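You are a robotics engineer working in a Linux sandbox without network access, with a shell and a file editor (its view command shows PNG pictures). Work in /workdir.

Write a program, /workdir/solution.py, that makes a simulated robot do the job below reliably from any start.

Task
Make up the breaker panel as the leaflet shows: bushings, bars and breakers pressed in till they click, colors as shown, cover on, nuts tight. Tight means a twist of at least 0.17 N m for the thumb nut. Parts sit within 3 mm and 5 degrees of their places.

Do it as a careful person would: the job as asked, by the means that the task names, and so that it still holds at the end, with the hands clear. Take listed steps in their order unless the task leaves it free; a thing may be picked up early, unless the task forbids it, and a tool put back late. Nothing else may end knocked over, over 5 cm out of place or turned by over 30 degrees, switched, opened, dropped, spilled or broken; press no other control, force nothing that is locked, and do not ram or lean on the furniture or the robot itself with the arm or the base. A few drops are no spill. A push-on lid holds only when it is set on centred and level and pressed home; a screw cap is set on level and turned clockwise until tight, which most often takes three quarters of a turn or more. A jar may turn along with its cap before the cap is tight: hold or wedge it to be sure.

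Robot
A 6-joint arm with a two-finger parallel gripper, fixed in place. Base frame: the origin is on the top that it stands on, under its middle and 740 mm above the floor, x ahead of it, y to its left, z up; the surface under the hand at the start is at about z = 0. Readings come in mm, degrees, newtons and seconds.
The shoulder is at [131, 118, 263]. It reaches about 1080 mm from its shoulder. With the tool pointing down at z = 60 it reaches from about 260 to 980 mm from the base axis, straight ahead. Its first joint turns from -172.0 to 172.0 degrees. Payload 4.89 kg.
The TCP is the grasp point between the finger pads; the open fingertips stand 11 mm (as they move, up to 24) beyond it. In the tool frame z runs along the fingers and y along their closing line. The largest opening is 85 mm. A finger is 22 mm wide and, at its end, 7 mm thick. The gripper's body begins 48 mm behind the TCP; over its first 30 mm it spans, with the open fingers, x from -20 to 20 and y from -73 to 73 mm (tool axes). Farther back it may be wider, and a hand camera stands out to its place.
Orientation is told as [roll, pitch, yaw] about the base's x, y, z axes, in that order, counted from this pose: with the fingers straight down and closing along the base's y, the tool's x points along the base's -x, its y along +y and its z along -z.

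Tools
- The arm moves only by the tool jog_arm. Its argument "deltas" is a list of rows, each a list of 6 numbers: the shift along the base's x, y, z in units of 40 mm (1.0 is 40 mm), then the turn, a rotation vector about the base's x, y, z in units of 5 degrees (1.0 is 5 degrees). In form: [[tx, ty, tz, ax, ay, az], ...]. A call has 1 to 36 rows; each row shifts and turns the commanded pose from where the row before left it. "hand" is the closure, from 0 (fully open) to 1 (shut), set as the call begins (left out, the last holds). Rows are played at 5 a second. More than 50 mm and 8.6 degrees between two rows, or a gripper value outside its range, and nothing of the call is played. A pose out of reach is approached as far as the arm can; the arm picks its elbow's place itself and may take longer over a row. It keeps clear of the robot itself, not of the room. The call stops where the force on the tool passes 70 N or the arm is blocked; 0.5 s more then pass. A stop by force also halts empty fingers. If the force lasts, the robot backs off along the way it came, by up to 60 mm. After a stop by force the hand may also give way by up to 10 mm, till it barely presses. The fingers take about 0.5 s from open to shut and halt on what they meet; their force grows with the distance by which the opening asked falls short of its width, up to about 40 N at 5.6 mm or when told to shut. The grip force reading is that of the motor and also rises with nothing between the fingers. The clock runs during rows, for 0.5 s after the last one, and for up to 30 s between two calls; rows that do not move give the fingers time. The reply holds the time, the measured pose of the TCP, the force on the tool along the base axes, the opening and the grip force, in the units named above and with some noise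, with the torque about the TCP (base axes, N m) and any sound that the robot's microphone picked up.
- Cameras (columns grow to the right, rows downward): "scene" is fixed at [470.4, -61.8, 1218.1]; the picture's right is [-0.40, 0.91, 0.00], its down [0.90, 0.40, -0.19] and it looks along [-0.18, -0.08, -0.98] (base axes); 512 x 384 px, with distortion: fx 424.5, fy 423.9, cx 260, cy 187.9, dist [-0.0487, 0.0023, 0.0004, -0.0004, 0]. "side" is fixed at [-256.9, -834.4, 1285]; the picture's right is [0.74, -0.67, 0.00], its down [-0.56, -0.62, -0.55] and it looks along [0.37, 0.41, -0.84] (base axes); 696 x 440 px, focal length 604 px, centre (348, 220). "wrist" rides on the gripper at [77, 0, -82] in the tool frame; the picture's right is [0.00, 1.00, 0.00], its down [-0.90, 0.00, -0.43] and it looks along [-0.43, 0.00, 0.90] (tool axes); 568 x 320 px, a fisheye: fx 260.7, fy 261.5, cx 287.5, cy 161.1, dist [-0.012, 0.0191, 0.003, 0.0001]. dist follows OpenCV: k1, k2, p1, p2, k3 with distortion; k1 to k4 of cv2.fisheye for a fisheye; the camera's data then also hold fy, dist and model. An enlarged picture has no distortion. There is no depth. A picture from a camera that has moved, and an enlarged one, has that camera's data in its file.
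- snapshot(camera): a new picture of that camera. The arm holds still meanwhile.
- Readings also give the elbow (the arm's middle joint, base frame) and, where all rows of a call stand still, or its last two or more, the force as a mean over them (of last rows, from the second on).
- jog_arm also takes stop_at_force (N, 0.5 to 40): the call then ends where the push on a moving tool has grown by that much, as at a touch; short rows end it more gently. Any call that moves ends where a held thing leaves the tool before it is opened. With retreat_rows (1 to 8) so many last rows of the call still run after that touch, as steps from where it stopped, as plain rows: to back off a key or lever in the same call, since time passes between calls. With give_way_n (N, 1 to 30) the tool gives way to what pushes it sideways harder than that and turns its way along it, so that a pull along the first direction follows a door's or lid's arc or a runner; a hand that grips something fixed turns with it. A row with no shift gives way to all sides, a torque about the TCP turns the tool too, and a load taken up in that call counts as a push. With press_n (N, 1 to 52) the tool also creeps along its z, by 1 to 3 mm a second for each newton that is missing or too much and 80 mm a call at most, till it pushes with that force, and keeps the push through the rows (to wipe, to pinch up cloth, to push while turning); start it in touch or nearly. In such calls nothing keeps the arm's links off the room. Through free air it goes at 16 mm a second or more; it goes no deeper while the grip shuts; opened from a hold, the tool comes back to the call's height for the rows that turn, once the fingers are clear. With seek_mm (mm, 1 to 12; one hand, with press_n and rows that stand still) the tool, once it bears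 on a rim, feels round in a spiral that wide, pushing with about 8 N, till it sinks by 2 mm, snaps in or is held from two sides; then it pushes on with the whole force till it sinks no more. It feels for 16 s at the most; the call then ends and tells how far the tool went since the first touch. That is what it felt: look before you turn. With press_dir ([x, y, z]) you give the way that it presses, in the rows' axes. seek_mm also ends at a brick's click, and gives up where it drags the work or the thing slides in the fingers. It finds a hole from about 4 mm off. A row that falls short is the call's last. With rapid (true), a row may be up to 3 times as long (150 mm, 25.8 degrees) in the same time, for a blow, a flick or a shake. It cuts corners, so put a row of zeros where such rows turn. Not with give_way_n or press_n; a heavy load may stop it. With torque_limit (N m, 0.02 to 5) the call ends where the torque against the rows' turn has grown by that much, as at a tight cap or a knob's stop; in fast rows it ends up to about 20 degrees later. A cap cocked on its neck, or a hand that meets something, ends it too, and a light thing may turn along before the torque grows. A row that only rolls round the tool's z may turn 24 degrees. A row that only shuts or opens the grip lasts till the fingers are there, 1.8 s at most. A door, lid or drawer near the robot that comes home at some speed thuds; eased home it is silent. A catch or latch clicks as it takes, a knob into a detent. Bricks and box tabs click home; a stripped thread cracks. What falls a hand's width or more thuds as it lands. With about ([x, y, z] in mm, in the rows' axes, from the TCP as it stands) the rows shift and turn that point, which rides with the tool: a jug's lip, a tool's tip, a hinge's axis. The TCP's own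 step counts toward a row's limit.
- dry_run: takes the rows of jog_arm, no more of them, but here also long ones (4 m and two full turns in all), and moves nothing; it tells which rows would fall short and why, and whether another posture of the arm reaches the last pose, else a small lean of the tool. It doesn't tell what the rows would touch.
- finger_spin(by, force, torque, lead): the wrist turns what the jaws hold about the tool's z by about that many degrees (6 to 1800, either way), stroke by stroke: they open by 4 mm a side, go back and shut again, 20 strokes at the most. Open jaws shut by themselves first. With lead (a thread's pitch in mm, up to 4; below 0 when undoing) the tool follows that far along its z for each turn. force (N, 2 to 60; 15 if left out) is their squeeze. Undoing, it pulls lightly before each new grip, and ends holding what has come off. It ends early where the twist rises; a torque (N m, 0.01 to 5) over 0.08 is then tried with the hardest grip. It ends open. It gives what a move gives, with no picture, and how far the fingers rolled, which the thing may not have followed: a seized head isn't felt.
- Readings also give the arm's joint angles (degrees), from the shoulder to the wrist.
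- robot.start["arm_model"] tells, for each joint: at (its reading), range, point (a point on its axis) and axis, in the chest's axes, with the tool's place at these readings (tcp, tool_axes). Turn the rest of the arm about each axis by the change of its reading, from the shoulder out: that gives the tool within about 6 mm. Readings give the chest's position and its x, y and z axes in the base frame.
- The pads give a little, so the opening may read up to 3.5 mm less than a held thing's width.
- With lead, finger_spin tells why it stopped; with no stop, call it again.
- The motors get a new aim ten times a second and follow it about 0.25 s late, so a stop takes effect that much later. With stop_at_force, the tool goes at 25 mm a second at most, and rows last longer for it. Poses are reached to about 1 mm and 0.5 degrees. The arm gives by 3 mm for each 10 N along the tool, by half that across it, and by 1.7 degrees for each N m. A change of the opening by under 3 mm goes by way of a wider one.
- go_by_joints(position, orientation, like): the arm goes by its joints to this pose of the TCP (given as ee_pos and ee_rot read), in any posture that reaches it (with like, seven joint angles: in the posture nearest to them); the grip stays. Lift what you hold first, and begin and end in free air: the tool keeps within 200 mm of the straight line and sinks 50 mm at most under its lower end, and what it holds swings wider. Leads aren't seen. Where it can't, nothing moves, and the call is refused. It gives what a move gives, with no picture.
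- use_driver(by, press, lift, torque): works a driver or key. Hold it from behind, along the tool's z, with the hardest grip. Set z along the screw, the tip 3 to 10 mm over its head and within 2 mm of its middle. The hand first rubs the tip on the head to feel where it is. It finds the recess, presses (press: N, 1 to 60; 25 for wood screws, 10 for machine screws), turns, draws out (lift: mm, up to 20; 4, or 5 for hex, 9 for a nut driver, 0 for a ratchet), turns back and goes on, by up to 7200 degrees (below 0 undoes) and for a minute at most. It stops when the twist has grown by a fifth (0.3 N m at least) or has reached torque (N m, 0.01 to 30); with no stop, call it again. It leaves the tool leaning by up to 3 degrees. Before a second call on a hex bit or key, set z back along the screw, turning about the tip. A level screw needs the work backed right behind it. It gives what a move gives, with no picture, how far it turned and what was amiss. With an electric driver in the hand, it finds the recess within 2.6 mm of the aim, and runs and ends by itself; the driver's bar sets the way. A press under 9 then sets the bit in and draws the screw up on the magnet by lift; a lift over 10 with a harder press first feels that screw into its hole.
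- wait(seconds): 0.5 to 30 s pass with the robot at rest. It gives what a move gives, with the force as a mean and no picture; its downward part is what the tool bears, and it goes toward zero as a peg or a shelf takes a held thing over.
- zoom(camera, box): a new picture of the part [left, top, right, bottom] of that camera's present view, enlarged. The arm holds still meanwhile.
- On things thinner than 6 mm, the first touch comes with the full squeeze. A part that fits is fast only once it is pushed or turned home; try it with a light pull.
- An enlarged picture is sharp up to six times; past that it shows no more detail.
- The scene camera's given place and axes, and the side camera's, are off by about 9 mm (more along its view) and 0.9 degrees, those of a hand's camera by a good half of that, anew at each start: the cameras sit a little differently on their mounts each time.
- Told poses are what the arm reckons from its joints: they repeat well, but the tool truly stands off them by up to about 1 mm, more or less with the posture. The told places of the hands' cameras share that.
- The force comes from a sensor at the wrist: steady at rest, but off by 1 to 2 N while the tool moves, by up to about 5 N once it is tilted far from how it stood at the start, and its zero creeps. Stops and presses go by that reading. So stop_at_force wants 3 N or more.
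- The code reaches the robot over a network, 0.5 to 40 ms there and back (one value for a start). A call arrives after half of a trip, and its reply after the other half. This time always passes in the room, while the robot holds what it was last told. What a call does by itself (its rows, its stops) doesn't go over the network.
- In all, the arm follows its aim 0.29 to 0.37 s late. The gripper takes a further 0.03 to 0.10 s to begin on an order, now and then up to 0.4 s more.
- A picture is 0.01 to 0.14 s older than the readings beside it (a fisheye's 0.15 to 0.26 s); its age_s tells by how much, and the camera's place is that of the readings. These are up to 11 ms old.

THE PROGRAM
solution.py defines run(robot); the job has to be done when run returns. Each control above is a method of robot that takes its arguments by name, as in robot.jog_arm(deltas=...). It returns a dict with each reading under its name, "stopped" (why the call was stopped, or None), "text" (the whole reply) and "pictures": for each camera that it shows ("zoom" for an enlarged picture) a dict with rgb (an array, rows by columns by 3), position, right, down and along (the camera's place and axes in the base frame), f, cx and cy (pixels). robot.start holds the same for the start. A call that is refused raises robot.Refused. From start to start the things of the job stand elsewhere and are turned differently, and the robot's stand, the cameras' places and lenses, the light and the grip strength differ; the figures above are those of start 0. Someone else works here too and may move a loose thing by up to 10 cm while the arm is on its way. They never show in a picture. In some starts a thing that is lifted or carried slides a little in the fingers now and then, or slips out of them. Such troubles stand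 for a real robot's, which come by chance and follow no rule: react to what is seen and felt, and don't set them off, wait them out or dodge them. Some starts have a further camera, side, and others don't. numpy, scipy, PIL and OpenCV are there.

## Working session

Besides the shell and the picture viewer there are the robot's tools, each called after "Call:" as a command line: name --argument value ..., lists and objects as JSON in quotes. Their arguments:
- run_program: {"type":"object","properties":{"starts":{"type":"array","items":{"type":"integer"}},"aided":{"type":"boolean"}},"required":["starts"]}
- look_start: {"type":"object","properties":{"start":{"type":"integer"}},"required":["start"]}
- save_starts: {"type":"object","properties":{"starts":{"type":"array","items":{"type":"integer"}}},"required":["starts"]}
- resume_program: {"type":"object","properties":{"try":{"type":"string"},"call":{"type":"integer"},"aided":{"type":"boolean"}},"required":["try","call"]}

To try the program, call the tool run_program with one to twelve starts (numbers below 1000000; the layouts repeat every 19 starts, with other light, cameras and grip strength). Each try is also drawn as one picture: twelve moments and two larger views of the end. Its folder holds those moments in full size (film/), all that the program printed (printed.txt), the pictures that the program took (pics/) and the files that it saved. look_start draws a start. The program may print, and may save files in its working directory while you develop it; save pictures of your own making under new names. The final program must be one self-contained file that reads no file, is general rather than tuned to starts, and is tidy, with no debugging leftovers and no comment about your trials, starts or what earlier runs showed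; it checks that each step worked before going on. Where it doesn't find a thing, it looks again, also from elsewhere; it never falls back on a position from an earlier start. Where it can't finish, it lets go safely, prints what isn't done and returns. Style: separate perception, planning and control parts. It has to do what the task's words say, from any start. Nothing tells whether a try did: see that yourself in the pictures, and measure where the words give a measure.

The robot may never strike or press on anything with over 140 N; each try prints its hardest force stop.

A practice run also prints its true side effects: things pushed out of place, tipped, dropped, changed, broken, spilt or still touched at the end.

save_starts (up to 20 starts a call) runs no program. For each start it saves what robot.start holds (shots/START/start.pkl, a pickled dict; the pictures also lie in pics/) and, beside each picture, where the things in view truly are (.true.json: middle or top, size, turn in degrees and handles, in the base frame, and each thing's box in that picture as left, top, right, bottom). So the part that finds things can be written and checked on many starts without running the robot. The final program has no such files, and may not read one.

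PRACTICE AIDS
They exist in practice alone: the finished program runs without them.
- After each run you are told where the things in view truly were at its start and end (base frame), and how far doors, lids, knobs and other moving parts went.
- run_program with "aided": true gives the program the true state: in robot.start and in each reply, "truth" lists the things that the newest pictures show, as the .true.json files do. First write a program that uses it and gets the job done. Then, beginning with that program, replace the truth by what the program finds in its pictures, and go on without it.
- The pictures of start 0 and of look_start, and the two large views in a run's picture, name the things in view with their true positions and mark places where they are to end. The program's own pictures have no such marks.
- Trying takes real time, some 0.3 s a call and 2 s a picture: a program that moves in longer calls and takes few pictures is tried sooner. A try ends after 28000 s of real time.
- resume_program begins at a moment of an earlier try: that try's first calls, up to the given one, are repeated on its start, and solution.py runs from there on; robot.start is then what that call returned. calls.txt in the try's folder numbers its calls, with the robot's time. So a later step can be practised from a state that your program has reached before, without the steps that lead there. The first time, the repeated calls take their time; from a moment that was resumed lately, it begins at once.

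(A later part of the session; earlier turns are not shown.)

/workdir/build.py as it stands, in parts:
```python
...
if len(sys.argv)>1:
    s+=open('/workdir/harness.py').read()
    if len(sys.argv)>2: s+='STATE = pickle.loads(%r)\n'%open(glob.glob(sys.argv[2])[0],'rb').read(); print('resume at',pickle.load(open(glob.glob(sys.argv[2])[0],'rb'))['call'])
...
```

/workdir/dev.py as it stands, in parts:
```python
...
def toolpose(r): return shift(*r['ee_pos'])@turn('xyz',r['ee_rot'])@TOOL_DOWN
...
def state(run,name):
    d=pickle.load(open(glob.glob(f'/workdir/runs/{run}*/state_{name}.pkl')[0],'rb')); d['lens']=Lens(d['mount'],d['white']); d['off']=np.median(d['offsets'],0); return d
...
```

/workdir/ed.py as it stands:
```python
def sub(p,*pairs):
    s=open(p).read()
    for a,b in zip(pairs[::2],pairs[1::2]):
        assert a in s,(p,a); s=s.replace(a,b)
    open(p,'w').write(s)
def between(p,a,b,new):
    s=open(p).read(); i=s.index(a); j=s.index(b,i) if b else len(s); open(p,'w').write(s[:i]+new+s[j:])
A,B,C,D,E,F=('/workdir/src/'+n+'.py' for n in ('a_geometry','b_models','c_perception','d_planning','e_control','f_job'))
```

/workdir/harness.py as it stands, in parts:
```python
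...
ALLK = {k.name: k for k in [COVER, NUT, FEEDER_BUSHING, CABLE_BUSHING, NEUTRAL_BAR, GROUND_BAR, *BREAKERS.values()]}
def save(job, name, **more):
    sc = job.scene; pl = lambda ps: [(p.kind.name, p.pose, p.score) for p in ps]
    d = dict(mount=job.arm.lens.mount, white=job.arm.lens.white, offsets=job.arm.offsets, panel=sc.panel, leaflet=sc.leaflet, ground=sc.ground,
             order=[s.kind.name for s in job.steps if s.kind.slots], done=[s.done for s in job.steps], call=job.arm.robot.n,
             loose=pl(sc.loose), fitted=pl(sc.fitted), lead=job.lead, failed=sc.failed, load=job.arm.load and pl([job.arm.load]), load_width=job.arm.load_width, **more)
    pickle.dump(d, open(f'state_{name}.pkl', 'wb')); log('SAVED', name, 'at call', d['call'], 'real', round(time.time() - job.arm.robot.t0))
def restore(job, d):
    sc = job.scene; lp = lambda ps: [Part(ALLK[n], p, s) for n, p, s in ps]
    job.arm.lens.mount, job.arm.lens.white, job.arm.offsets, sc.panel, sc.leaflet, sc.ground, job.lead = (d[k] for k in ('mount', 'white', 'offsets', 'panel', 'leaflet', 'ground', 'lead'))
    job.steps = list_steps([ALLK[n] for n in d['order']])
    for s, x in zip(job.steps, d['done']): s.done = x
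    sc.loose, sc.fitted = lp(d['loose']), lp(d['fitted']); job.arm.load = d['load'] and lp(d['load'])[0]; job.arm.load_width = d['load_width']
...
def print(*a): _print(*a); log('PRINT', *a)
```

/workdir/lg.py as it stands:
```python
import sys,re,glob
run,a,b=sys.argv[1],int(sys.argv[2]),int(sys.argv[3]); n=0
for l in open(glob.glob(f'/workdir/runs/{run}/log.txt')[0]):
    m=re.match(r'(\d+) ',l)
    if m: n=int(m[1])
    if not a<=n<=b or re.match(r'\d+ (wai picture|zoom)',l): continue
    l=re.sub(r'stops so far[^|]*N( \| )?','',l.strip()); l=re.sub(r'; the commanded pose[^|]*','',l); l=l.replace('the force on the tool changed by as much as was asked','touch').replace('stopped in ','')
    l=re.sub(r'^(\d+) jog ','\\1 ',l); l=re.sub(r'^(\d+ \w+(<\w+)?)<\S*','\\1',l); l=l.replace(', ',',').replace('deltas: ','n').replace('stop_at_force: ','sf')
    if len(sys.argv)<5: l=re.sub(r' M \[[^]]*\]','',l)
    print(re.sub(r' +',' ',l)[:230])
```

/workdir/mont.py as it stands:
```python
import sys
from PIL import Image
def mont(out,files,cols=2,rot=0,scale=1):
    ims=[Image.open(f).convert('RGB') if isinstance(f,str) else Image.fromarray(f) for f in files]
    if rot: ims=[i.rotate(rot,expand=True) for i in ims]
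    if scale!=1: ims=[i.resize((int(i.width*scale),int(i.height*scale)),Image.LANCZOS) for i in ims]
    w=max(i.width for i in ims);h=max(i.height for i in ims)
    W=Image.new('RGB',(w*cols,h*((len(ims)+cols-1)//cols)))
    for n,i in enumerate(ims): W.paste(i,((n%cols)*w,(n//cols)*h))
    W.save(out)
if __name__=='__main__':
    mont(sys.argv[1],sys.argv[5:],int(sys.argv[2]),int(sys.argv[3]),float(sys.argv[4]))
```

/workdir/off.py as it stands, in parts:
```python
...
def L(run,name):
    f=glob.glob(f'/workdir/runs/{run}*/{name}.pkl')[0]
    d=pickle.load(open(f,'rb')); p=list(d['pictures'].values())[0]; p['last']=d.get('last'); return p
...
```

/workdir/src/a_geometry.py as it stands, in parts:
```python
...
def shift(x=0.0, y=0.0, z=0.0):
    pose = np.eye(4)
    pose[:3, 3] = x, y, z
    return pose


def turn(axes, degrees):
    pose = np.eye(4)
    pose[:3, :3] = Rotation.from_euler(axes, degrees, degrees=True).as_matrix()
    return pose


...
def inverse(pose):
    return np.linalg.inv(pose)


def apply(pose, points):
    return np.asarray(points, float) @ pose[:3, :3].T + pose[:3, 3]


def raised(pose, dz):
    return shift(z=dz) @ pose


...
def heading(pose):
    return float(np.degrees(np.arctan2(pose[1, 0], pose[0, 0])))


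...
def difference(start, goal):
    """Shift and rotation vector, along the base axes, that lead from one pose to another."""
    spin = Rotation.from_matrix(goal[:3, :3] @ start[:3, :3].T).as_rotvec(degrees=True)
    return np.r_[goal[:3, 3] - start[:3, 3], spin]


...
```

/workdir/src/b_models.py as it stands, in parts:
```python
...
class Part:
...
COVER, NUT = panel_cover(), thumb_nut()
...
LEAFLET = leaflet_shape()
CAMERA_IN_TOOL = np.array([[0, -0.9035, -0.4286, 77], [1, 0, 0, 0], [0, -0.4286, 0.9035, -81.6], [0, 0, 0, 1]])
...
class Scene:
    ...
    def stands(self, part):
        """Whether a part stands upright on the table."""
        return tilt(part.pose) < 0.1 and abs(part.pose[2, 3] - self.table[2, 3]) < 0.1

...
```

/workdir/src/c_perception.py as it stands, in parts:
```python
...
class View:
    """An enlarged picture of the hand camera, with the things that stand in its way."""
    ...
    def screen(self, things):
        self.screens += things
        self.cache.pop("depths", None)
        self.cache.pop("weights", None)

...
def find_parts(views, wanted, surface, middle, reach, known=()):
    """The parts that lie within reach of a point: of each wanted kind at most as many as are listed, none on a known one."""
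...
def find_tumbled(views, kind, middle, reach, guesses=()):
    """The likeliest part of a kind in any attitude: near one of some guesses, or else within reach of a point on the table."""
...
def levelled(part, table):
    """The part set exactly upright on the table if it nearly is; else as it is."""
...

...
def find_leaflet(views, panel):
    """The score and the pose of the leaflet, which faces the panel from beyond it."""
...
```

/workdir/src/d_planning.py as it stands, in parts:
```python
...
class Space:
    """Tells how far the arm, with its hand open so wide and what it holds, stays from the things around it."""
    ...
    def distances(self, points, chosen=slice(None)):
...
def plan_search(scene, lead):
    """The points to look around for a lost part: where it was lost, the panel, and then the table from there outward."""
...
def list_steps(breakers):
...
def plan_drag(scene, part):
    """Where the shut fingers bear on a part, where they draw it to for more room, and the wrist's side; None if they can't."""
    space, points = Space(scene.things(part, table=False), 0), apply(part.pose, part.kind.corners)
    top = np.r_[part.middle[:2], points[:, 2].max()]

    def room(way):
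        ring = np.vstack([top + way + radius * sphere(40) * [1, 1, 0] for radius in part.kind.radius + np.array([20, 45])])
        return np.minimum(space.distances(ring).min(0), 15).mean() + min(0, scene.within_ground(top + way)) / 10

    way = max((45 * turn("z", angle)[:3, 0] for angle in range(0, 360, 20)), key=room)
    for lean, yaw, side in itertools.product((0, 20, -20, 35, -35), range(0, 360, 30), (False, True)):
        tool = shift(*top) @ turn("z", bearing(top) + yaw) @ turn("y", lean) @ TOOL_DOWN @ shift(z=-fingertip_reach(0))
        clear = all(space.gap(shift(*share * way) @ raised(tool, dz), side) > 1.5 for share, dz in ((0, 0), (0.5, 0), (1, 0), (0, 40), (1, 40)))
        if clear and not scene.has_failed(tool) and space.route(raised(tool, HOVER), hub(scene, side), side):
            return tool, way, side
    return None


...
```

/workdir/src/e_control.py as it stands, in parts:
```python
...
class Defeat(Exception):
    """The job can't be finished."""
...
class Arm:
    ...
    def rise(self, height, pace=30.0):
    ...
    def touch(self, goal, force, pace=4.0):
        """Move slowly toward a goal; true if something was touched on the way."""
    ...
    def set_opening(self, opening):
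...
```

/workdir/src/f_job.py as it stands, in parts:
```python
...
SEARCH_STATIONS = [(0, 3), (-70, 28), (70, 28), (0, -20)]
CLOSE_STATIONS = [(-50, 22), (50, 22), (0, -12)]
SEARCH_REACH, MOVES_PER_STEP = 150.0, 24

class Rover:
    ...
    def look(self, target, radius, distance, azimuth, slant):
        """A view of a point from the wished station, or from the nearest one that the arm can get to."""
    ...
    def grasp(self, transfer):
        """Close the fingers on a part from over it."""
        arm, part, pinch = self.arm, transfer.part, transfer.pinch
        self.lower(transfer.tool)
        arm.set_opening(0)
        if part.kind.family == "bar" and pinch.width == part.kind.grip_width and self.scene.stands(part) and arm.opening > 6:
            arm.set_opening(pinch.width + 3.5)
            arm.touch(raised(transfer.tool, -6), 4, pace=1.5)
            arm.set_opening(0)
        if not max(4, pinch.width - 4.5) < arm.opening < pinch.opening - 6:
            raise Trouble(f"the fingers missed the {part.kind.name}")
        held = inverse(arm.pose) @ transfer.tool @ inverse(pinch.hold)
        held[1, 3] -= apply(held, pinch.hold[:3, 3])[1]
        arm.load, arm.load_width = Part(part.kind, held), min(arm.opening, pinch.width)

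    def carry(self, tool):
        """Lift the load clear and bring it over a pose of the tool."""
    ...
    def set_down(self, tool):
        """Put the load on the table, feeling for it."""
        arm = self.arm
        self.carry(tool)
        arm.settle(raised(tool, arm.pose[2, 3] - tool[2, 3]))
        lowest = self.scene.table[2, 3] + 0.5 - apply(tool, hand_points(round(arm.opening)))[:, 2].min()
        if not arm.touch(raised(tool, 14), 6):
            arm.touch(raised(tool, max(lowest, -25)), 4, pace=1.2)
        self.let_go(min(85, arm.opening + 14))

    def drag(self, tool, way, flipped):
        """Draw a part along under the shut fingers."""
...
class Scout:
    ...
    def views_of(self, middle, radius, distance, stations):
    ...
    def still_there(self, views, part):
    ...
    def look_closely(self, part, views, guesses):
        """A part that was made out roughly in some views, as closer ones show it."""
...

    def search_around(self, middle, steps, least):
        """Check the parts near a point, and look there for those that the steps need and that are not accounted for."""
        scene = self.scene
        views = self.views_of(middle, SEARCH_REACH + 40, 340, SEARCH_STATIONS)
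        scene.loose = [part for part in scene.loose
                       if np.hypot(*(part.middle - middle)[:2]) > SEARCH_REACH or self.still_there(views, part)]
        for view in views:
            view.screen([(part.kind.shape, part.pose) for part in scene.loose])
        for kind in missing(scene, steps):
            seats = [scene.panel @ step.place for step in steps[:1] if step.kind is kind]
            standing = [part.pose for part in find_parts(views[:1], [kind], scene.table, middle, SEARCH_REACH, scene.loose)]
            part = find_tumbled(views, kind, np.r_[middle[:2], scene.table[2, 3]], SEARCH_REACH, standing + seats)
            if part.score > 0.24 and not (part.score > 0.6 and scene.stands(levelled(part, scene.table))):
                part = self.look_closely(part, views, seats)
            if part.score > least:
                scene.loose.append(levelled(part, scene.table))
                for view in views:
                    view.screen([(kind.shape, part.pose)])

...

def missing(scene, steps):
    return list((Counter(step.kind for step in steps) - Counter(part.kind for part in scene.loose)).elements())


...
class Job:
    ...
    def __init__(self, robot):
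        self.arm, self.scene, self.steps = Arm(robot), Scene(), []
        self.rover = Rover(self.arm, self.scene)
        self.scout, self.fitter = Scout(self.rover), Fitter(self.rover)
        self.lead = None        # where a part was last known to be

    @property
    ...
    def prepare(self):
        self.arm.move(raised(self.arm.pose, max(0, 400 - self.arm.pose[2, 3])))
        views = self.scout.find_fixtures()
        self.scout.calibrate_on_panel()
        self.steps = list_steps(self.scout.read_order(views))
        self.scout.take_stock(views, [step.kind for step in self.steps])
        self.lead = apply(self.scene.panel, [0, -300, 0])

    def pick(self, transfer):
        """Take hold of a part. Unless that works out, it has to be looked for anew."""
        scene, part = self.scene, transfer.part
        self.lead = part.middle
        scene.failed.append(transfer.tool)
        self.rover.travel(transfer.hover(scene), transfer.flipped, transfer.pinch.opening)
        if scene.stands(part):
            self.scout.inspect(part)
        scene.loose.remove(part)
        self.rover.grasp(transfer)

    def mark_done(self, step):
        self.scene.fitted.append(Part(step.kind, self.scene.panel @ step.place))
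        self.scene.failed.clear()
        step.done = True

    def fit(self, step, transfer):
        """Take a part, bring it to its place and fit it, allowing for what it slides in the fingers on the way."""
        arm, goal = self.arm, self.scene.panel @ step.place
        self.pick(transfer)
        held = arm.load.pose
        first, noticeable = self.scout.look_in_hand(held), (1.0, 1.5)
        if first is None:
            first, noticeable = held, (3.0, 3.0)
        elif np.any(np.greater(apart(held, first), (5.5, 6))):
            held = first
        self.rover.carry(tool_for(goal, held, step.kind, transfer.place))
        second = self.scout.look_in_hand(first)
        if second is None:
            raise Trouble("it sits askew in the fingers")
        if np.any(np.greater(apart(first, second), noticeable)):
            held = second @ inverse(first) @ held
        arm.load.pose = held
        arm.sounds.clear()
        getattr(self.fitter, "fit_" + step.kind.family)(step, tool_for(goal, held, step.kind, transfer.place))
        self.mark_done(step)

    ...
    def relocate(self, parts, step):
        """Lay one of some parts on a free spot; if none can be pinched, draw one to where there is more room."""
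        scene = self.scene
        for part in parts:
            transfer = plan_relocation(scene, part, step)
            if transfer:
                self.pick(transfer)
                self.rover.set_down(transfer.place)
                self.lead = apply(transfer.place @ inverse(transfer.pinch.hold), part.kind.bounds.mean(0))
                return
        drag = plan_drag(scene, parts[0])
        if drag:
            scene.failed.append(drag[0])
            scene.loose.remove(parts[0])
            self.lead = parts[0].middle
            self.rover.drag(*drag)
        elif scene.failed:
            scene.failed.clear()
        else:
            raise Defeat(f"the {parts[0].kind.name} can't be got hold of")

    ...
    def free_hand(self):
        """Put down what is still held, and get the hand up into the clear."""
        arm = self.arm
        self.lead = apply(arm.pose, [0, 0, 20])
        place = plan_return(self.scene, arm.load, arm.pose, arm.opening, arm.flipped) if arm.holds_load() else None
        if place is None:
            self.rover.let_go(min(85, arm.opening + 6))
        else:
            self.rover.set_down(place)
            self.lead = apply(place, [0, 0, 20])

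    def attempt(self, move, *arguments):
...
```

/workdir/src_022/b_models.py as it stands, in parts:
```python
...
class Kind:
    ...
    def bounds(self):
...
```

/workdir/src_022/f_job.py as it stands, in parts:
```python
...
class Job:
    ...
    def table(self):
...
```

```bash
cd /workdir && python - <<'E'
from ed import *
sub(F,'''            arm.touch(raised(transfer.tool, -6), 4, pace=1.5)
            arm.set_opening(0)
''','''            arm.touch(raised(transfer.tool, -6), 4, pace=1.5)
            if arm.opening > pinch.width + 4.7:
                arm.rise(3.0, pace=3.0)
            arm.set_opening(0)
''')
between(F,'    def search_around(self','def missing(scene','''    def check_leaflet(self):
        """See where the leaflet stands now: a falling part may have shifted it."""
        scene = self.scene
        for around in (0, -25):
            view = self.rover.look(apply(scene.leaflet, [40, -30, 0]), 260, 520, heading(scene.leaflet) + around, 3)
            score, leaflet = find_leaflet([view], scene.panel)
            if score > 0.3:
                scene.leaflet = leaflet
                return

    def search_around(self, middle, steps, lead):
        """Check the parts near a point, and look there for those that the steps need. Returns the doubtful finds."""
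        scene, doubtful = self.scene, []
        views = self.views_of(middle, SEARCH_REACH + 40, 340, SEARCH_STATIONS)
        scene.loose = [part for part in scene.loose
                       if np.hypot(*(part.middle - middle)[:2]) > SEARCH_REACH or self.still_there(views, part)]
        for view in views:
            view.screen([(part.kind.shape, part.pose) for part in scene.loose])
        for kind in missing(scene, steps):
            guesses = [scene.panel @ step.place for step in steps[:1] if step.kind is kind] + [lead.pose] * (lead.kind is kind)
            standing = [part.pose for part in find_parts(views[:1], [kind], scene.table, middle, SEARCH_REACH, scene.loose)]
            part = find_tumbled(views, kind, np.r_[middle[:2], scene.table[2, 3]], SEARCH_REACH, standing + guesses)
            if part.score > 0.24 and not (part.score > 0.6 and scene.stands(levelled(part, scene.table))):
                part = self.look_closely(part, views, guesses)
            if part.score > SURE:
                scene.loose.append(levelled(part, scene.table))
                for view in views:
                    view.screen([(kind.shape, part.pose)])
            else:
                doubtful.append(levelled(part, scene.table))
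        return doubtful

    def account_for(self, steps, lead):
        """Search, from where a part was last known to be, till every part that some steps need is known.

        The longer the search lasts, the less clear a find has to be. A second round looks from elsewhere.
        """
        scene, doubtful = self.scene, []
        spots = plan_search(scene, lead.middle)
        if missing(scene, steps) and Space([(LEAFLET, scene.leaflet)], 0).distances(lead.middle[None]).min() < 170:
            self.check_leaflet()
        for count, middle in enumerate(spots + [spot + [55, -45, 0] for spot in spots]):
            if not missing(scene, steps):
                return
            try:
                doubtful += self.search_around(middle, steps, lead)
            except Trouble as trouble:
                print(f"searching: {trouble}")
            least = np.interp(count, [1, 3, len(spots)], [SURE, 0.48, 0.38])
            for part in sorted(doubtful, key=lambda find: -find.score):
                if part.score > least and part.kind in missing(scene, steps) and not any(map(part.overlaps, scene.loose)):
                    scene.loose.append(part)
        if missing(scene, steps):
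            raise Defeat(f"the {missing(scene, steps)[0].name} can't be found")


''')
sub(F,'SEARCH_REACH, MOVES_PER_STEP = 150.0, 24','SEARCH_REACH, SURE, MOVES_PER_STEP = 150.0, 0.55, 24',
'''        self.lead = None        # where a part was last known to be
''','''        self.lead = None        # the part last dealt with, where it is thought to be
''',
'''        self.lead = apply(self.scene.panel, [0, -300, 0])
''','''        self.lead = Part(self.steps[0].kind, self.scene.panel)
''',
'''        self.lead = part.middle
        scene.failed.append(transfer.tool)''','''        self.lead = part
        scene.failed.append(transfer.tool)''',
'''        arm.load.pose = held
        arm.sounds.clear()
''','''        arm.load.pose, self.lead = held, Part(step.kind, goal)
        arm.sounds.clear()
''',
'''        self.lead = part.middle
        if press:''','''        self.lead = part
        if press:''',
'''                self.pick(transfer)
                self.rover.set_down(transfer.place)
                self.lead = apply(transfer.place @ inverse(transfer.pinch.hold), part.kind.bounds.mean(0))
                return
''','''                self.pick(transfer)
                return self.put_down(transfer.place)
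''',
'''            self.lead = parts[0].middle
            self.rover.drag(*drag)
''','''            self.lead = Part(parts[0].kind, shift(*drag[1]) @ parts[0].pose)
            self.rover.drag(*drag)
''',
'''        self.lead = apply(arm.pose, [0, 0, 20])
        place =''','''        if arm.load:
            self.lead = Part(arm.load.kind, arm.pose @ arm.load.pose)
        place =''',
'''            self.rover.set_down(place)
            self.lead = apply(place, [0, 0, 20])
''','''            self.put_down(place)
''',
'''    def mark_done(self, step):''','''    def put_down(self, tool):
        load = self.arm.load
        self.rover.carry(tool)
        self.lead = Part(load.kind, tool @ load.pose)
        self.rover.set_down(tool)

    def mark_done(self, step):''',
'''        """Put the load on the table, feeling for it."""
        arm = self.arm
        self.carry(tool)
''','''        """From over a pose, put the load on the table, feeling for it."""
        arm = self.arm
''')
sub(D,'''    way = max((45 * turn("z", angle)[:3, 0] for angle in range(0, 360, 20)), key=room)
    for lean, yaw, side in itertools.product((0, 20, -20, 35, -35), range(0, 360, 30), (False, True)):
''','''    ways = sorted((45 * turn("z", angle)[:3, 0] for angle in range(0, 360, 20)), key=room, reverse=True)
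    for way, lean, yaw, side in itertools.product(ways[:5], (0, 20, -20, 35, -35), range(0, 360, 30), (False, True)):
''')
sub('harness.py',"lead=job.lead,","lead=(job.lead.kind.name, job.lead.pose),",
"    job.steps = list_steps(","    job.lead = Part(ALLK[job.lead[0]], job.lead[1]) if isinstance(job.lead, tuple) else Part(NUT, shift(*job.lead))\n    job.steps = list_steps(")
E
grep -n "relocate" src/f_job.py; cat build.py
```

```text
476:    def relocate(self, parts, step):
501:            return self.relocate(parts, next(later for later in self.open_steps if later.kind is parts[0].kind))
506:        return self.fit(step, transfer) if transfer else self.relocate(parts, step)
"""build.py            -> final solution.py
   build.py exp.py [state.pkl] -> dev solution.py"""
import sys,glob,pickle,base64
s=''.join(open(f).read() for f in sorted(glob.glob('/workdir/src/[a-g]_*.py')))
if len(sys.argv)>1:
    s+=open('/workdir/harness.py').read()
    if len(sys.argv)>2: s+='STATE = pickle.loads(%r)\n'%open(glob.glob(sys.argv[2])[0],'rb').read(); print('resume at',pickle.load(open(glob.glob(sys.argv[2])[0],'rb'))['call'])
    else: s+='STATE = None\n'
    s+='FISH = %r\n'%open('/workdir/runs/013_start7/fish.pkl','rb').read()
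    s+=open(sys.argv[1]).read()
    s+='''
_run = run
def run(robot):
    try: _run(robot)
    except Exception as e: log(traceback.format_exc()); _print('EXC', repr(e)[:150], [(f.name, f.lineno) for f in traceback.extract_tb(e.__traceback__)[-3:]])
'''
compile(s,'solution.py','exec'); open('/workdir/solution.py','w').write(s)
```

```bash
cd /workdir && python build.py e10.py 'runs/026_start38/state_a2.pkl' && sed -i 's/^SKIP, PDROP = .*/SKIP, PDROP = [(8, 9)], 0.0/' solution.py
```

```text
resume at 90
```

Call:
resume_program --try "026_start38" --call 90

```text
start 38: the program ran to its end; ended at 1182 s after 600 calls; force stops 0; side effects: none; picture: runs/027_start38/film.png
truly, at the start (base frame, mm): panel cover middle [243.0, 210.0, 12.0], turned -86.0 degrees; feeder bushing middle [527.0, 199.0, 11.0], turned -98.0 degrees; cable bushing middle [398.0, 165.0, 11.0], turned -105.0 degrees; cable bushing middle [395.0, 222.0, 11.0], turned -85.0 degrees; cable bushing middle [456.0, 119.0, 11.0], turned -109.0 degrees; cable bushing middle [395.0, 66.0, 11.0], turned -109.0 degrees; neutral bar middle [111.0, -336.0, 11.0], turned -63.0 degrees; ground bar middle [116.0, -581.0, 11.0], turned -126.0 degrees; main breaker middle [423.0, -430.0, 37.0], turned -90.0 degrees; red breaker middle [537.0, -541.0, 37.0], turned -56.0 degrees; yellow breaker middle [264.0, -422.0, 37.0], turned -90.0 degrees; blue breaker middle [293.0, -690.0, 37.0], turned -98.0 degrees; white breaker middle [308.0, -521.0, 37.0], turned -91.0 degrees; yellow breaker middle [355.0, -629.0, 37.0], turned -113.0 degrees; green breaker middle [277.0, -474.0, 37.0], turned -89.0 degrees; blue breaker middle [426.0, -507.0, 37.0], turned -88.0 degrees
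truly, at the end (base frame, mm): panel cover middle [243.0, 210.0, 12.0], turned -86.0 degrees; feeder bushing middle [527.0, 199.0, 11.0], turned -98.0 degrees; cable bushing middle [398.0, 165.0, 11.0], turned -105.0 degrees; cable bushing middle [395.0, 222.0, 11.0], turned -85.0 degrees; cable bushing middle [456.0, 119.0, 11.0], turned -109.0 degrees; cable bushing middle [395.0, 66.0, 11.0], turned -109.0 degrees; neutral bar middle [111.0, -336.0, 11.0], turned -63.0 degrees; ground bar middle [116.0, -581.0, 11.0], turned -126.0 degrees; main breaker middle [415.0, -436.0, 37.0], turned -94.0 degrees; red breaker middle [294.0, -126.0, 64.0], turned -90.0 degrees; yellow breaker middle [264.0, -422.0, 37.0], turned -90.0 degrees; blue breaker middle [293.0, -690.0, 37.0], turned -98.0 degrees; white breaker middle [308.0, -521.0, 37.0], turned -91.0 degrees; yellow breaker middle [355.0, -629.0, 37.0], turned -113.0 degrees; green breaker middle [277.0, -474.0, 37.0], turned -89.0 degrees; blue breaker middle [426.0, -507.0, 37.0], turned -88.0 degrees
red breaker in slot 3: the hand met something on its way down
red breaker in slot 3: the fingers missed the red breaker
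red breaker in slot 3: the fingers missed the red breaker
red breaker in slot 3: the hand met something on its way down
The panel is made up.
```

```bash
cd /workdir; grep -a "^   [A-Z]\|PRINT\|SAVED" runs/027_start38/log.txt | cut -c1-250
```

```text
SAVED a1 at call 91 real 1
   FIND_PARTS [] 0.8s
   FIND_TUMBLED (150.0, array([ 419., -353.,    1.]), 'red breaker [ 307.4 -276.4   39.5] up [-0.06  0.59 -0.8 ] h 92 s 0.23') 13.9s
   FIND_PARTS [] 0.4s
   FIND_TUMBLED (150.0, array([ 400., -300.,    1.]), 'red breaker [ 286.2 -225.9   39.4] up [ 0.02 -0.55 -0.83] h 89 s 0.31') 13.0s
   FIND_TUMBLED (36, array([ 286., -226.,    1.]), 'red breaker [ 299.  -252.1   44.5] up [ 0.01 -0.52 -0.85] h -90 s 0.31') 15.1s
   FIND_PARTS [] 0.6s
   FIND_TUMBLED (150.0, array([ 294., -274.,    1.]), 'red breaker [ 283.5 -245.3   58. ] up [-0.68  0.37 -0.63] h -113 s 0.30') 12.7s
   FIND_TUMBLED (36, array([ 283., -245.,    1.]), 'red breaker [ 303.8 -247.3   63.1] up [-0.54 -0.16 -0.83] h -84 s 0.34') 14.3s
   FIND_PARTS [] 0.5s
   FIND_TUMBLED (150.0, array([ 400., -500.,    1.]), 'red breaker [ 495.4 -390.6   73.3] up [-0.88  0.13 -0.46] h -159 s 0.32') 16.0s
   FIND_TUMBLED (36, array([ 495., -391.,    1.]), 'red breaker [ 518.1 -376.2   34.1] up [-0.65 -0.   -0.76] h -152 s 0.61') 22.2s
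   PLAN_RELOCATION ('red breaker [ 518.1 -376.2   34.1] up [-0.65 -0.   -0.76] h -152 s 0.61', None) 16.9s
   PLAN_DRAG ('[ 518.06 -376.22  110.85] [  0.    0.  -39.4]', array([-22.5 , -38.97,   0.  ])) 0.4s
SAVED a2 at call 256 real 446
   FIND_LEAFLET 0.74 0.2s
   FIND_PARTS [] 0.5s
   FIND_TUMBLED (150.0, array([ 496., -415.,    1.]), 'red breaker [ 512.6 -390.4   34.8] up [-0.65  0.   -0.76] h -151 s 0.62') 18.6s
   FIND_TUMBLED (36, array([ 513., -390.,    1.]), 'red breaker [ 512.6 -390.7   34.5] up [-0.65 -0.01 -0.76] h -150 s 0.73') 8.2s
   PLAN_RELOCATION ('red breaker [ 512.6 -390.7   34.5] up [-0.65 -0.01 -0.76] h -150 s 0.73', (np.float64(49.2), False, '[ 512.47 -390.67   40.82] [-0.6 20.  28.9]', '[ 171.67 -471.5    42.08] [ -0.  -29.6 -46.4]', array([-1.,  0.,  0.]))) 1.9s
PRINT red breaker in slot 3: the hand met something on its way down
SAVED a3 at call 309 real 586
   FIND_LEAFLET 0.76 0.2s
   FIND_PARTS [] 0.6s
   FIND_TUMBLED (150.0, array([ 513., -391.,    1.]), 'red breaker [ 511.8 -390.    36.1] up [-0.67  0.02 -0.74] h -151 s 0.60') 16.7s
   FIND_TUMBLED (36, array([ 512., -390.,    1.]), 'red breaker [ 512.5 -390.7   34.5] up [-0.65 -0.01 -0.76] h -150 s 0.74') 5.8s
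   PLAN_RELOCATION ('red breaker [ 512.5 -390.7   34.5] up [-0.65 -0.01 -0.76] h -150 s 0.74', (np.float64(49.2), False, '[ 509.76 -392.11   41.64] [-0.6 10.  28.9]', '[ 219.72 -594.79   40.29] [  0.  -39.7 -44.6]', array([-1., -0.,  0.]))) 1.3s
PRINT red breaker in slot 3: the fingers missed the red breaker
SAVED a4 at call 368 real 719
   FIND_LEAFLET 0.8 0.2s
   FIND_PARTS [] 0.4s
   FIND_TUMBLED (150.0, array([ 512., -391.,    1.]), 'red breaker [ 509.8 -388.7   34.3] up [-0.64 -0.   -0.76] h -150 s 0.63') 18.0s
   FIND_TUMBLED (36, array([ 510., -389.,    1.]), 'red breaker [ 509.8 -388.7   34.4] up [-0.65 -0.01 -0.76] h -150 s 0.72') 6.0s
   PLAN_RELOCATION ('red breaker [ 509.8 -388.7   34.4] up [-0.65 -0.01 -0.76] h -150 s 0.72', (np.float64(49.2), False, '[ 512.14 -387.36   39.41] [-0.7 30.  28.8]', '[ 173.59 -473.52   43.36] [ -0.  -19.8 -46.4]', array([-1.,  0.,  0.]))) 1.6s
PRINT red breaker in slot 3: the fingers missed the red breaker
SAVED a5 at call 418 real 847
   FIND_LEAFLET 0.8 0.2s
   FIND_PARTS [] 0.6s
   FIND_TUMBLED (150.0, array([ 510., -389.,    1.]), 'red breaker [ 509.3 -387.8   34.4] up [-0.65  0.02 -0.76] h -151 s 0.60') 21.7s
   FIND_TUMBLED (36, array([ 509., -388.,    1.]), 'red breaker [ 509.6 -388.8   34. ] up [-0.64 -0.01 -0.76] h -150 s 0.72') 5.9s
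   PLAN_RELOCATION ('red breaker [ 509.6 -388.8   34. ] up [-0.64 -0.01 -0.76] h -150 s 0.72', (np.float64(49.2), False, '[ 512.2  -387.3    33.85] [-0.8 10.  29. ]', '[ 226.99 -600.52   40.27] [ -0.  -39.8 -14.6]', array([-1., -0.,  0.]))) 1.0s
PRINT red breaker in slot 3: the hand met something on its way down
SAVED a6 at call 463 real 1000
   FIND_LEAFLET 0.81 0.2s
   FIND_PARTS [] 0.6s
   FIND_TUMBLED (150.0, array([ 510., -389.,    1.]), 'red breaker [ 509.2 -387.8   35.2] up [-0.64  0.02 -0.77] h -151 s 0.60') 17.1s
   FIND_TUMBLED (36, array([ 509., -388.,    1.]), 'red breaker [ 509.7 -388.7   34.8] up [-0.66 -0.01 -0.75] h -150 s 0.72') 4.3s
   PLAN_RELOCATION ('red breaker [ 509.7 -388.7   34.8] up [-0.66 -0.01 -0.75] h -150 s 0.72', (np.float64(49.2), False, '[ 506.71 -390.25   46.86] [-0.9 30.  28.8]', '[ 167.21 -466.82   43.45] [ -0.  -18.9 -46.4]', array([-1., -0.,  0.]))) 0.9s
PRINT red breaker in slot 3: the fingers missed the red breaker
SAVED a7 at call 516 real 1120
   FIND_LEAFLET 0.8 0.2s
   FIND_PARTS [] 0.6s
   FIND_TUMBLED (150.0, array([ 510., -389.,    1.]), 'red breaker [ 509.2 -387.7   34.2] up [-0.64  0.02 -0.76] h -151 s 0.61') 25.6s
   FIND_TUMBLED (36, array([ 509., -388.,    1.]), 'red breaker [ 509.5 -388.1   34.6] up [-0.65  0.   -0.76] h -150 s 0.73') 6.9s
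   PLAN_RELOCATION ('red breaker [ 509.5 -388.1   34.6] up [-0.65  0.   -0.76] h -150 s 0.73', (np.float64(49.2), False, '[ 517.04 -383.86   48.33] [ 0.2 20.  29.8]', '[ 171.66 -471.49   53.57] [ -0.  -29.7 -46.4]', array([-1.,  0.,  0.]))) 0.9s
SAVED a8 at call 569 real 1267
   FIND_PARTS [] 0.4s
   FIND_TUMBLED (150.0, array([ 175., -475.,    1.]), 'red breaker [ 176.8 -476.7   38. ] up [-1.   -0.01  0.  ] h -120 s 0.77') 3.1s
   FIND_TUMBLED (36, array([ 177., -477.,    1.]), 'red breaker [ 176.5 -476.6   37.2] up [-1.   -0.01 -0.  ] h -138 s 0.75') 5.8s
   PLAN_RELOCATION ('red breaker [ 176.5 -476.6   37.2] up [-1.   -0.01 -0.  ] h -138 s 0.75', (np.float64(49.2), False, '[ 178.9  -479.08   41.21] [  0.5 -30.  133.6]', '[ 172.13 -477.74   40.98] [  -0.    60.  -136.4]', array([ 0., -0.,  1.]))) 1.0
SAVED a9 at call 627 real 1418
   FIND_PARTS ['red breaker [ 177.2 -472.7   37.6] up [0. 0. 1.] h 44 s 0.92'] 0.4s
   FIND_TUMBLED (150.0, array([ 175., -475.,    1.]), 'red breaker [ 177.5 -473.    36.8] up [-0.  0.  1.] h 44 s 0.86') 4.1s
   INSPECT red breaker [ 177.  -472.4   37.6] up [0. 0. 1.] h 44 s 0.86 0.3s
   FIND_IN_HAND ('red breaker', [-1.0, 0.3, 0.8, -0.1, -0.6, -0.3]) 0.2s
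   FIND_IN_HAND ('red breaker', [0.5, -0.0, -0.2, 0.1, 0.2, 0.3]) 0.1s
PRINT The panel is made up.
```

```bash
cd /workdir && grep -a -B5 "PRINT red" runs/027_start38/log.txt | grep -a -v "^   " | cut -c1-260; python lg.py 027_start38 249 256 x | cut -c1-250
```

```text
305 jog travel<pick {deltas: 16, hand: 0.26} t499 [512.4, -391.4, 134.0] [-0.8, 20.1, 29.1] F [-0.3, -0.3, -0.1] M [0.06, -0.02, -0.02] w 63.6 
306 jog move<lower {deltas: 2} t500 [512.3, -391.5, 134.0] [-0.8, 20.1, 29.1] F [-0.4, -0.1, 0.0] M [0.03, -0.03, 0.0] w 63.6 
307 jog touch<<genexpr><lower<grasp {deltas: 24, stop_at_force: 7} t506 [512.8, -391.9, 46.8] [-0.8, 19.7, 28.7] F [-0.4, 0.5, 0.3] M [-0.03, -0.03, 0.03] w 63.2 stopped in row 24: the force on the tool changed by as much as was asked; the commanded pose now l
PRINT red breaker in slot 3: the hand met something on its way down
--
361 jog settle<lower<grasp<pick {deltas: 1} t598 [510.6, -392.9, 47.7] [-1.4, 10.0, 28.8] F [-0.4, 0.3, 9.1] M [-0.15, -0.24, 0.04] w 63.6 
362 jog settle<lower<grasp<pick {deltas: 1} t599 [510.7, -393.2, 47.7] [-1.0, 10.1, 29.0] F [0.7, 0.9, 13.6] M [-0.3, -0.27, 0.05] w 64.0 
363 jog settle<lower<grasp<pick {deltas: 1} t600 [511.1, -394.0, 47.5] [-1.2, 10.0, 29.0] F [1.3, 1.0, 17.7] M [-0.41, -0.3, 0.06] w 64.0 
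364 jog settle<lower<grasp<pick {deltas: 1} t601 [511.0, -393.3, 47.6] [-0.8, 10.0, 28.7] F [2.0, 1.1, 19.6] M [-0.44, -0.29, 0.08] w 64.4 
365 jog set_opening<grasp<pick<relocate {deltas: 2, hand: 1.0} t603 [511.4, -394.5, 49.0] [-0.8, 9.9, 29.0] F [2.31, 0.29, 20.95] M [-0.55, -0.29, 0.04] w 58.4 
PRINT red breaker in slot 3: the fingers missed the red breaker
--
413 jog travel<pick {deltas: 13, hand: 0.26} t688 [512.0, -387.6, 132.6] [-0.6, 30.2, 28.9] F [-0.3, -0.1, 0.0] M [0.06, 0.02, 0.0] w 62.8 
414 jog move<lower {deltas: 2} t689 [513.1, -388.0, 132.5] [-0.6, 30.2, 28.8] F [-0.9, -0.3, 0.1] M [0.08, -0.07, 0.0] w 62.8 
415 jog touch<<genexpr><lower<grasp {deltas: 24, stop_at_force: 7} t694 [512.6, -388.6, 42.9] [-1.1, 29.9, 28.6] F [-0.7, 0.3, 0.1] M [0.0, -0.04, 0.04] w 62.8 
416 jog set_opening<grasp<pick<relocate {deltas: 2, hand: 1.0} t696 [512.7, -388.6, 43.0] [-0.9, 30.0, 28.7] F [-0.46, -0.26, 0.42] M [0.09, -0.03, 0.02] w 58.8 
PRINT red breaker in slot 3: the fingers missed the red breaker
--
459 jog travel<pick {deltas: 13, hand: 0.26} t780 [512.8, -387.5, 127.1] [-0.8, 10.4, 28.9] F [-0.2, -0.5, 0.3] M [0.08, -0.01, -0.01] w 63.2 
460 jog move<lower {deltas: 2} t781 [511.4, -387.7, 127.1] [-0.9, 9.7, 28.9] F [-0.3, -0.4, 0.1] M [0.08, -0.01, -0.01] w 63.2 
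461 jog touch<<genexpr><lower<grasp {deltas: 24, stop_at_force: 7} t786 [512.1, -388.2, 47.3] [-1.1, 9.7, 29.4] F [-0.7, -0.8, 1.8] M [0.05, -0.06, -0.02] w 63.2 stopped in row 24: the force on the tool changed by as much as was asked; the commanded pose now l
PRINT red breaker in slot 3: the hand met something on its way down
--
510 jog touch<<genexpr><lower<grasp {deltas: 24, stop_at_force: 7} t873 [506.8, -390.4, 50.5] [-0.8, 30.1, 28.8] F [-0.5, -0.1, 0.7] M [0.08, -0.05, 0.01] w 63.2 
511 jog settle<lower<grasp<pick {deltas: 1} t874 [506.8, -390.5, 50.6] [-0.8, 30.1, 28.8] F [-0.6, 0.0, 0.3] M [0.05, -0.04, 0.02] w 63.2 
512 jog settle<lower<grasp<pick {deltas: 1} t875 [506.4, -391.8, 50.5] [-0.8, 30.1, 28.8] F [-0.3, 0.2, 0.1] M [0.01, 0.01, 0.01] w 63.2 
513 jog settle<lower<grasp<pick {deltas: 1} t876 [507.1, -391.1, 49.8] [-0.8, 30.1, 28.8] F [-0.2, -0.3, -0.3] M [0.05, 0.04, -0.03] w 63.2 
514 jog set_opening<grasp<pick<relocate {deltas: 2, hand: 1.0} t877 [507.3, -391.1, 50.0] [-0.7, 30.1, 28.9] F [-0.45, -0.29, 0.15] M [0.12, 0.0, -0.02] w 57.6 
PRINT red breaker in slot 3: the fingers missed the red breaker
FIND_TUMBLED (36,array([ 495.,-391., 1.]),'red breaker [ 518.1 -376.2 34.1] up [-0.65 -0. -0.76] h -152 s 0.61') 22.2s
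PLAN_RELOCATION ('red breaker [ 518.1 -376.2 34.1] up [-0.65 -0. -0.76] h -152 s 0.61',None) 16.9s
PLAN_DRAG ('[ 518.06 -376.22 110.85] [ 0. 0. -39.4]',array([-22.5 ,-38.97, 0. ])) 0.4s
251 travel {n11,hand: 1.0} t402 [517.5,-377.1,204.1] [0.2,0.1,-39.6] F [-0.3,-0.1,-0.4] M [0.01,-0.05,0.0] w 0.0
252 touch<drag {n30,sf4} t408 [518.0,-377.4,111.4] [0.3,0.2,-39.1] F [-1.0,0.4,1.0] M [-0.04,-0.1,0.01] w 0.0 row 26: touch
253 drag<relocate {n17,press_n: 6,give_way_n: 12} t412 [495.7,-416.0,117.0] [0.0,-0.1,-39.1] F [-1.1,2.1,7.8] M [0.01,-0.07,0.01] w 0.0
254 ease<let_go {n1} t413 [495.7,-415.8,115.7] [-0.1,0.0,-39.1] F [-0.2,0.1,0.1] M [-0.03,-0.02,0.0] w 0.0
255 set_opening<let_go {n2,hand: 1.0} t414 [495.8,-415.9,115.9] [-0.1,0.0,-39.1] F [-0.22,0.28,0.21] M [-0.06,0.02,0.01] w 0.0
256 touch<let_go {n7,sf12} t416 [496.0,-416.3,135.6] [-0.1,0.0,-39.1] F [-0.5,0.3,-0.5] M [-0.06,-0.06,0.0] w 0.0
SAVED a2 at call 256 real 446
```

```bash
cd /workdir && cat > t14.py <<'E'
from dev import *
run='027_start38'; d=state(run,'a5'); print(d['off'])
import os
for f in sorted(glob.glob(f'runs/{run}/z0[23]*.pkl'))[:46]:
    n=os.path.basename(f)[:-4]; p=L(run,n); v=View(p,d['lens'],300); T=toolpose(p['last'])
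    print(n,(difference(T@CAMERA_IN_TOOL,v.told)-np.r_[d['off'],0,0,0]).round(2),p['last']['ee_pos'],p['last']['ee_rot'],p.get('age_s'))
E
python t14.py
```

```text
[-0.18  0.95 -3.29]
z0201 [-0.8   0.37  0.   -0.09 -0.13 -0.05] [323.9, -289.7, 175.3] [0.0, 37.4, -47.7] 0.198
z0203 [-0.8   0.37  0.   -0.09 -0.13 -0.05] [323.9, -289.7, 175.3] [0.0, 37.4, -47.7] 0.198
z0205 [-0.8   0.37  0.   -0.09 -0.13 -0.05] [323.9, -289.7, 175.3] [0.0, 37.4, -47.7] 0.209
z0208 [ 0.24 -0.13 -0.39 -0.06 -0.07 -0.05] [412.3, -519.9, 267.9] [0.2, 22.4, -56.0] 0.183
z0211 [-1.11 -1.44 -0.17 -0.03 -0.01 -0.02] [446.2, -436.5, 255.7] [-0.2, -2.5, -125.7] 0.179
z0213 [-1.11 -1.44 -0.17 -0.03 -0.01 -0.02] [446.2, -436.5, 255.7] [-0.2, -2.5, -125.7] 0.179
z0215 [-1.11 -1.44 -0.17 -0.04 -0.01 -0.02] [446.2, -436.5, 255.7] [-0.2, -2.5, -125.7] 0.179
z0218 [ 1.54  0.54  0.47  0.08 -0.09 -0.07] [324.5, -520.3, 255.3] [0.2, -2.6, 14.3] 0.197
z0220 [ 1.54  0.54  0.47  0.08 -0.09 -0.07] [324.5, -520.3, 255.3] [0.2, -2.6, 14.3] 0.198
z0222 [ 1.54  0.54  0.47  0.08 -0.09 -0.06] [324.5, -520.3, 255.3] [0.2, -2.6, 14.3] 0.198
z0225 [-0.17  0.72 -0.18 -0.11 -0.07 -0.03] [436.9, -556.2, 259.7] [0.0, 33.3, -55.6] 0.191
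z0227 [-0.17  0.72 -0.18 -0.11 -0.07 -0.03] [436.9, -556.2, 259.7] [0.0, 33.3, -55.6] 0.181
z0229 [-0.17  0.72 -0.18 -0.11 -0.07 -0.03] [436.9, -556.2, 259.7] [0.0, 33.3, -55.6] 0.181
z0232 [ 0.03 -1.27 -0.15 -0.07  0.02 -0.04] [496.2, -377.3, 203.6] [-0.1, 3.5, -92.0] 0.199
z0234 [ 0.03 -1.27 -0.15 -0.07  0.02 -0.04] [496.2, -377.3, 203.6] [-0.1, 3.5, -92.0] 0.199
z0236 [ 0.03 -1.27 -0.15 -0.07  0.02 -0.04] [496.2, -377.3, 203.6] [-0.1, 3.5, -92.0] 0.176
z0239 [ 1.14  0.45  0.12  0.01 -0.13 -0.  ] [481.3, -393.6, 203.6] [-0.1, 3.2, 7.9] 0.207
z0241 [ 1.14  0.35  0.12  0.01 -0.13 -0.  ] [481.3, -393.5, 203.6] [-0.1, 3.2, 7.9] 0.184
z0243 [ 1.14  0.45  0.12  0.01 -0.13 -0.  ] [481.3, -393.6, 203.6] [-0.1, 3.2, 7.9] 0.185
z0246 [-0.12  0.75 -0.32 -0.14 -0.03 -0.03] [498.8, -450.5, 190.6] [-0.1, 37.5, -86.8] 0.179
z0248 [-0.12  0.75 -0.32 -0.14 -0.03 -0.03] [498.8, -450.5, 190.6] [-0.1, 37.5, -86.8] 0.203
z0250 [-0.12  0.75 -0.32 -0.14 -0.03 -0.03] [498.8, -450.5, 190.6] [-0.1, 37.5, -86.8] 0.193
z0259 [ 0.27 -0.05 -0.29  0.   -0.16 -0.08] [521.6, -233.5, 453.3] [0.2, 22.4, -1.7] 0.184
z0262 [ 0.23 -0.01 -0.16 -0.1  -0.11 -0.09] [512.6, -431.6, 268.5] [0.2, 22.5, -43.3] 0.184
z0265 [-0.95 -1.61  0.17 -0.13  0.01 -0.01] [527.3, -343.5, 255.8] [0.0, -2.6, -113.8] 0.199
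z0267 [-0.95 -1.61  0.07 -0.13  0.01 -0.01] [527.3, -343.5, 255.9] [0.0, -2.6, -113.8] 0.189
z0269 [-0.95 -1.61  0.07 -0.13  0.01 -0.01] [527.3, -343.5, 255.9] [0.0, -2.6, -113.8] 0.189
z0272 [ 1.61  0.78  0.01  0.08 -0.07 -0.08] [424.6, -451.6, 255.1] [-0.2, -2.7, 26.3] 0.198
z0274 [ 1.61  0.78  0.01  0.08 -0.07 -0.08] [424.6, -451.6, 255.1] [-0.2, -2.7, 26.3] 0.199
z0276 [ 1.61  0.78  0.01  0.08 -0.07 -0.08] [424.6, -451.6, 255.1] [-0.2, -2.7, 26.3] 0.199
z0279 [-0.39  0.86 -0.15 -0.1  -0.11  0.  ] [544.4, -462.4, 259.6] [0.1, 33.2, -43.5] 0.205
z0281 [-0.39  0.86 -0.25 -0.1  -0.11  0.  ] [544.4, -462.4, 259.7] [0.1, 33.2, -43.5] 0.195
z0283 [-0.39  0.86 -0.15 -0.1  -0.11  0.  ] [544.4, -462.4, 259.6] [0.1, 33.2, -43.5] 0.195
z0286 [-0.1  -1.61  0.1  -0.06 -0.03 -0.03] [512.9, -376.7, 165.8] [0.0, 3.3, -91.1] 0.178
z0288 [-0.1  -1.61 -0.   -0.06 -0.04 -0.03] [512.9, -376.7, 165.9] [0.0, 3.3, -91.1] 0.202
z0290 [-0.1  -1.61 -0.   -0.06 -0.04 -0.03] [512.9, -376.7, 165.9] [0.0, 3.3, -91.1] 0.202
z0293 [ 1.45  0.06 -0.25  0.05 -0.15 -0.04] [499.2, -393.3, 164.8] [0.1, 3.5, 9.5] 0.187
z0295 [ 1.45  0.06 -0.25  0.05 -0.15 -0.04] [499.2, -393.3, 164.8] [0.1, 3.5, 9.5] 0.197
z0297 [ 1.45  0.06 -0.15  0.05 -0.15 -0.04] [499.2, -393.3, 164.7] [0.1, 3.5, 9.5] 0.187
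z0300 [-0.46  0.45 -0.3  -0.06 -0.11 -0.03] [541.9, -443.3, 151.7] [-0.2, 37.4, -61.1] 0.203
z0302 [-0.46  0.45 -0.3  -0.06 -0.11 -0.03] [541.9, -443.3, 151.7] [-0.2, 37.4, -61.1] 0.193
z0304 [-0.46  0.45 -0.3  -0.05 -0.11 -0.03] [541.9, -443.3, 151.7] [-0.2, 37.4, -61.1] 0.184
z0312 [ 0.06 -0.08 -0.35  0.04 -0.16 -0.02] [570.8, -241.3, 452.5] [0.2, 22.2, 8.5] 0.184
z0315 [ 0.04 -0.27 -0.36 -0.04 -0.05  0.01] [529.7, -406.5, 268.7] [0.1, 22.5, -40.7] 0.201
z0318 [-0.78 -1.66  0.17 -0.08  0.04 -0.09] [540.7, -317.2, 254.8] [-0.1, -2.6, -110.8] 0.206
z0320 [-0.78 -1.66  0.17 -0.08  0.04 -0.09] [540.7, -317.2, 254.8] [-0.1, -2.6, -110.8] 0.206
```

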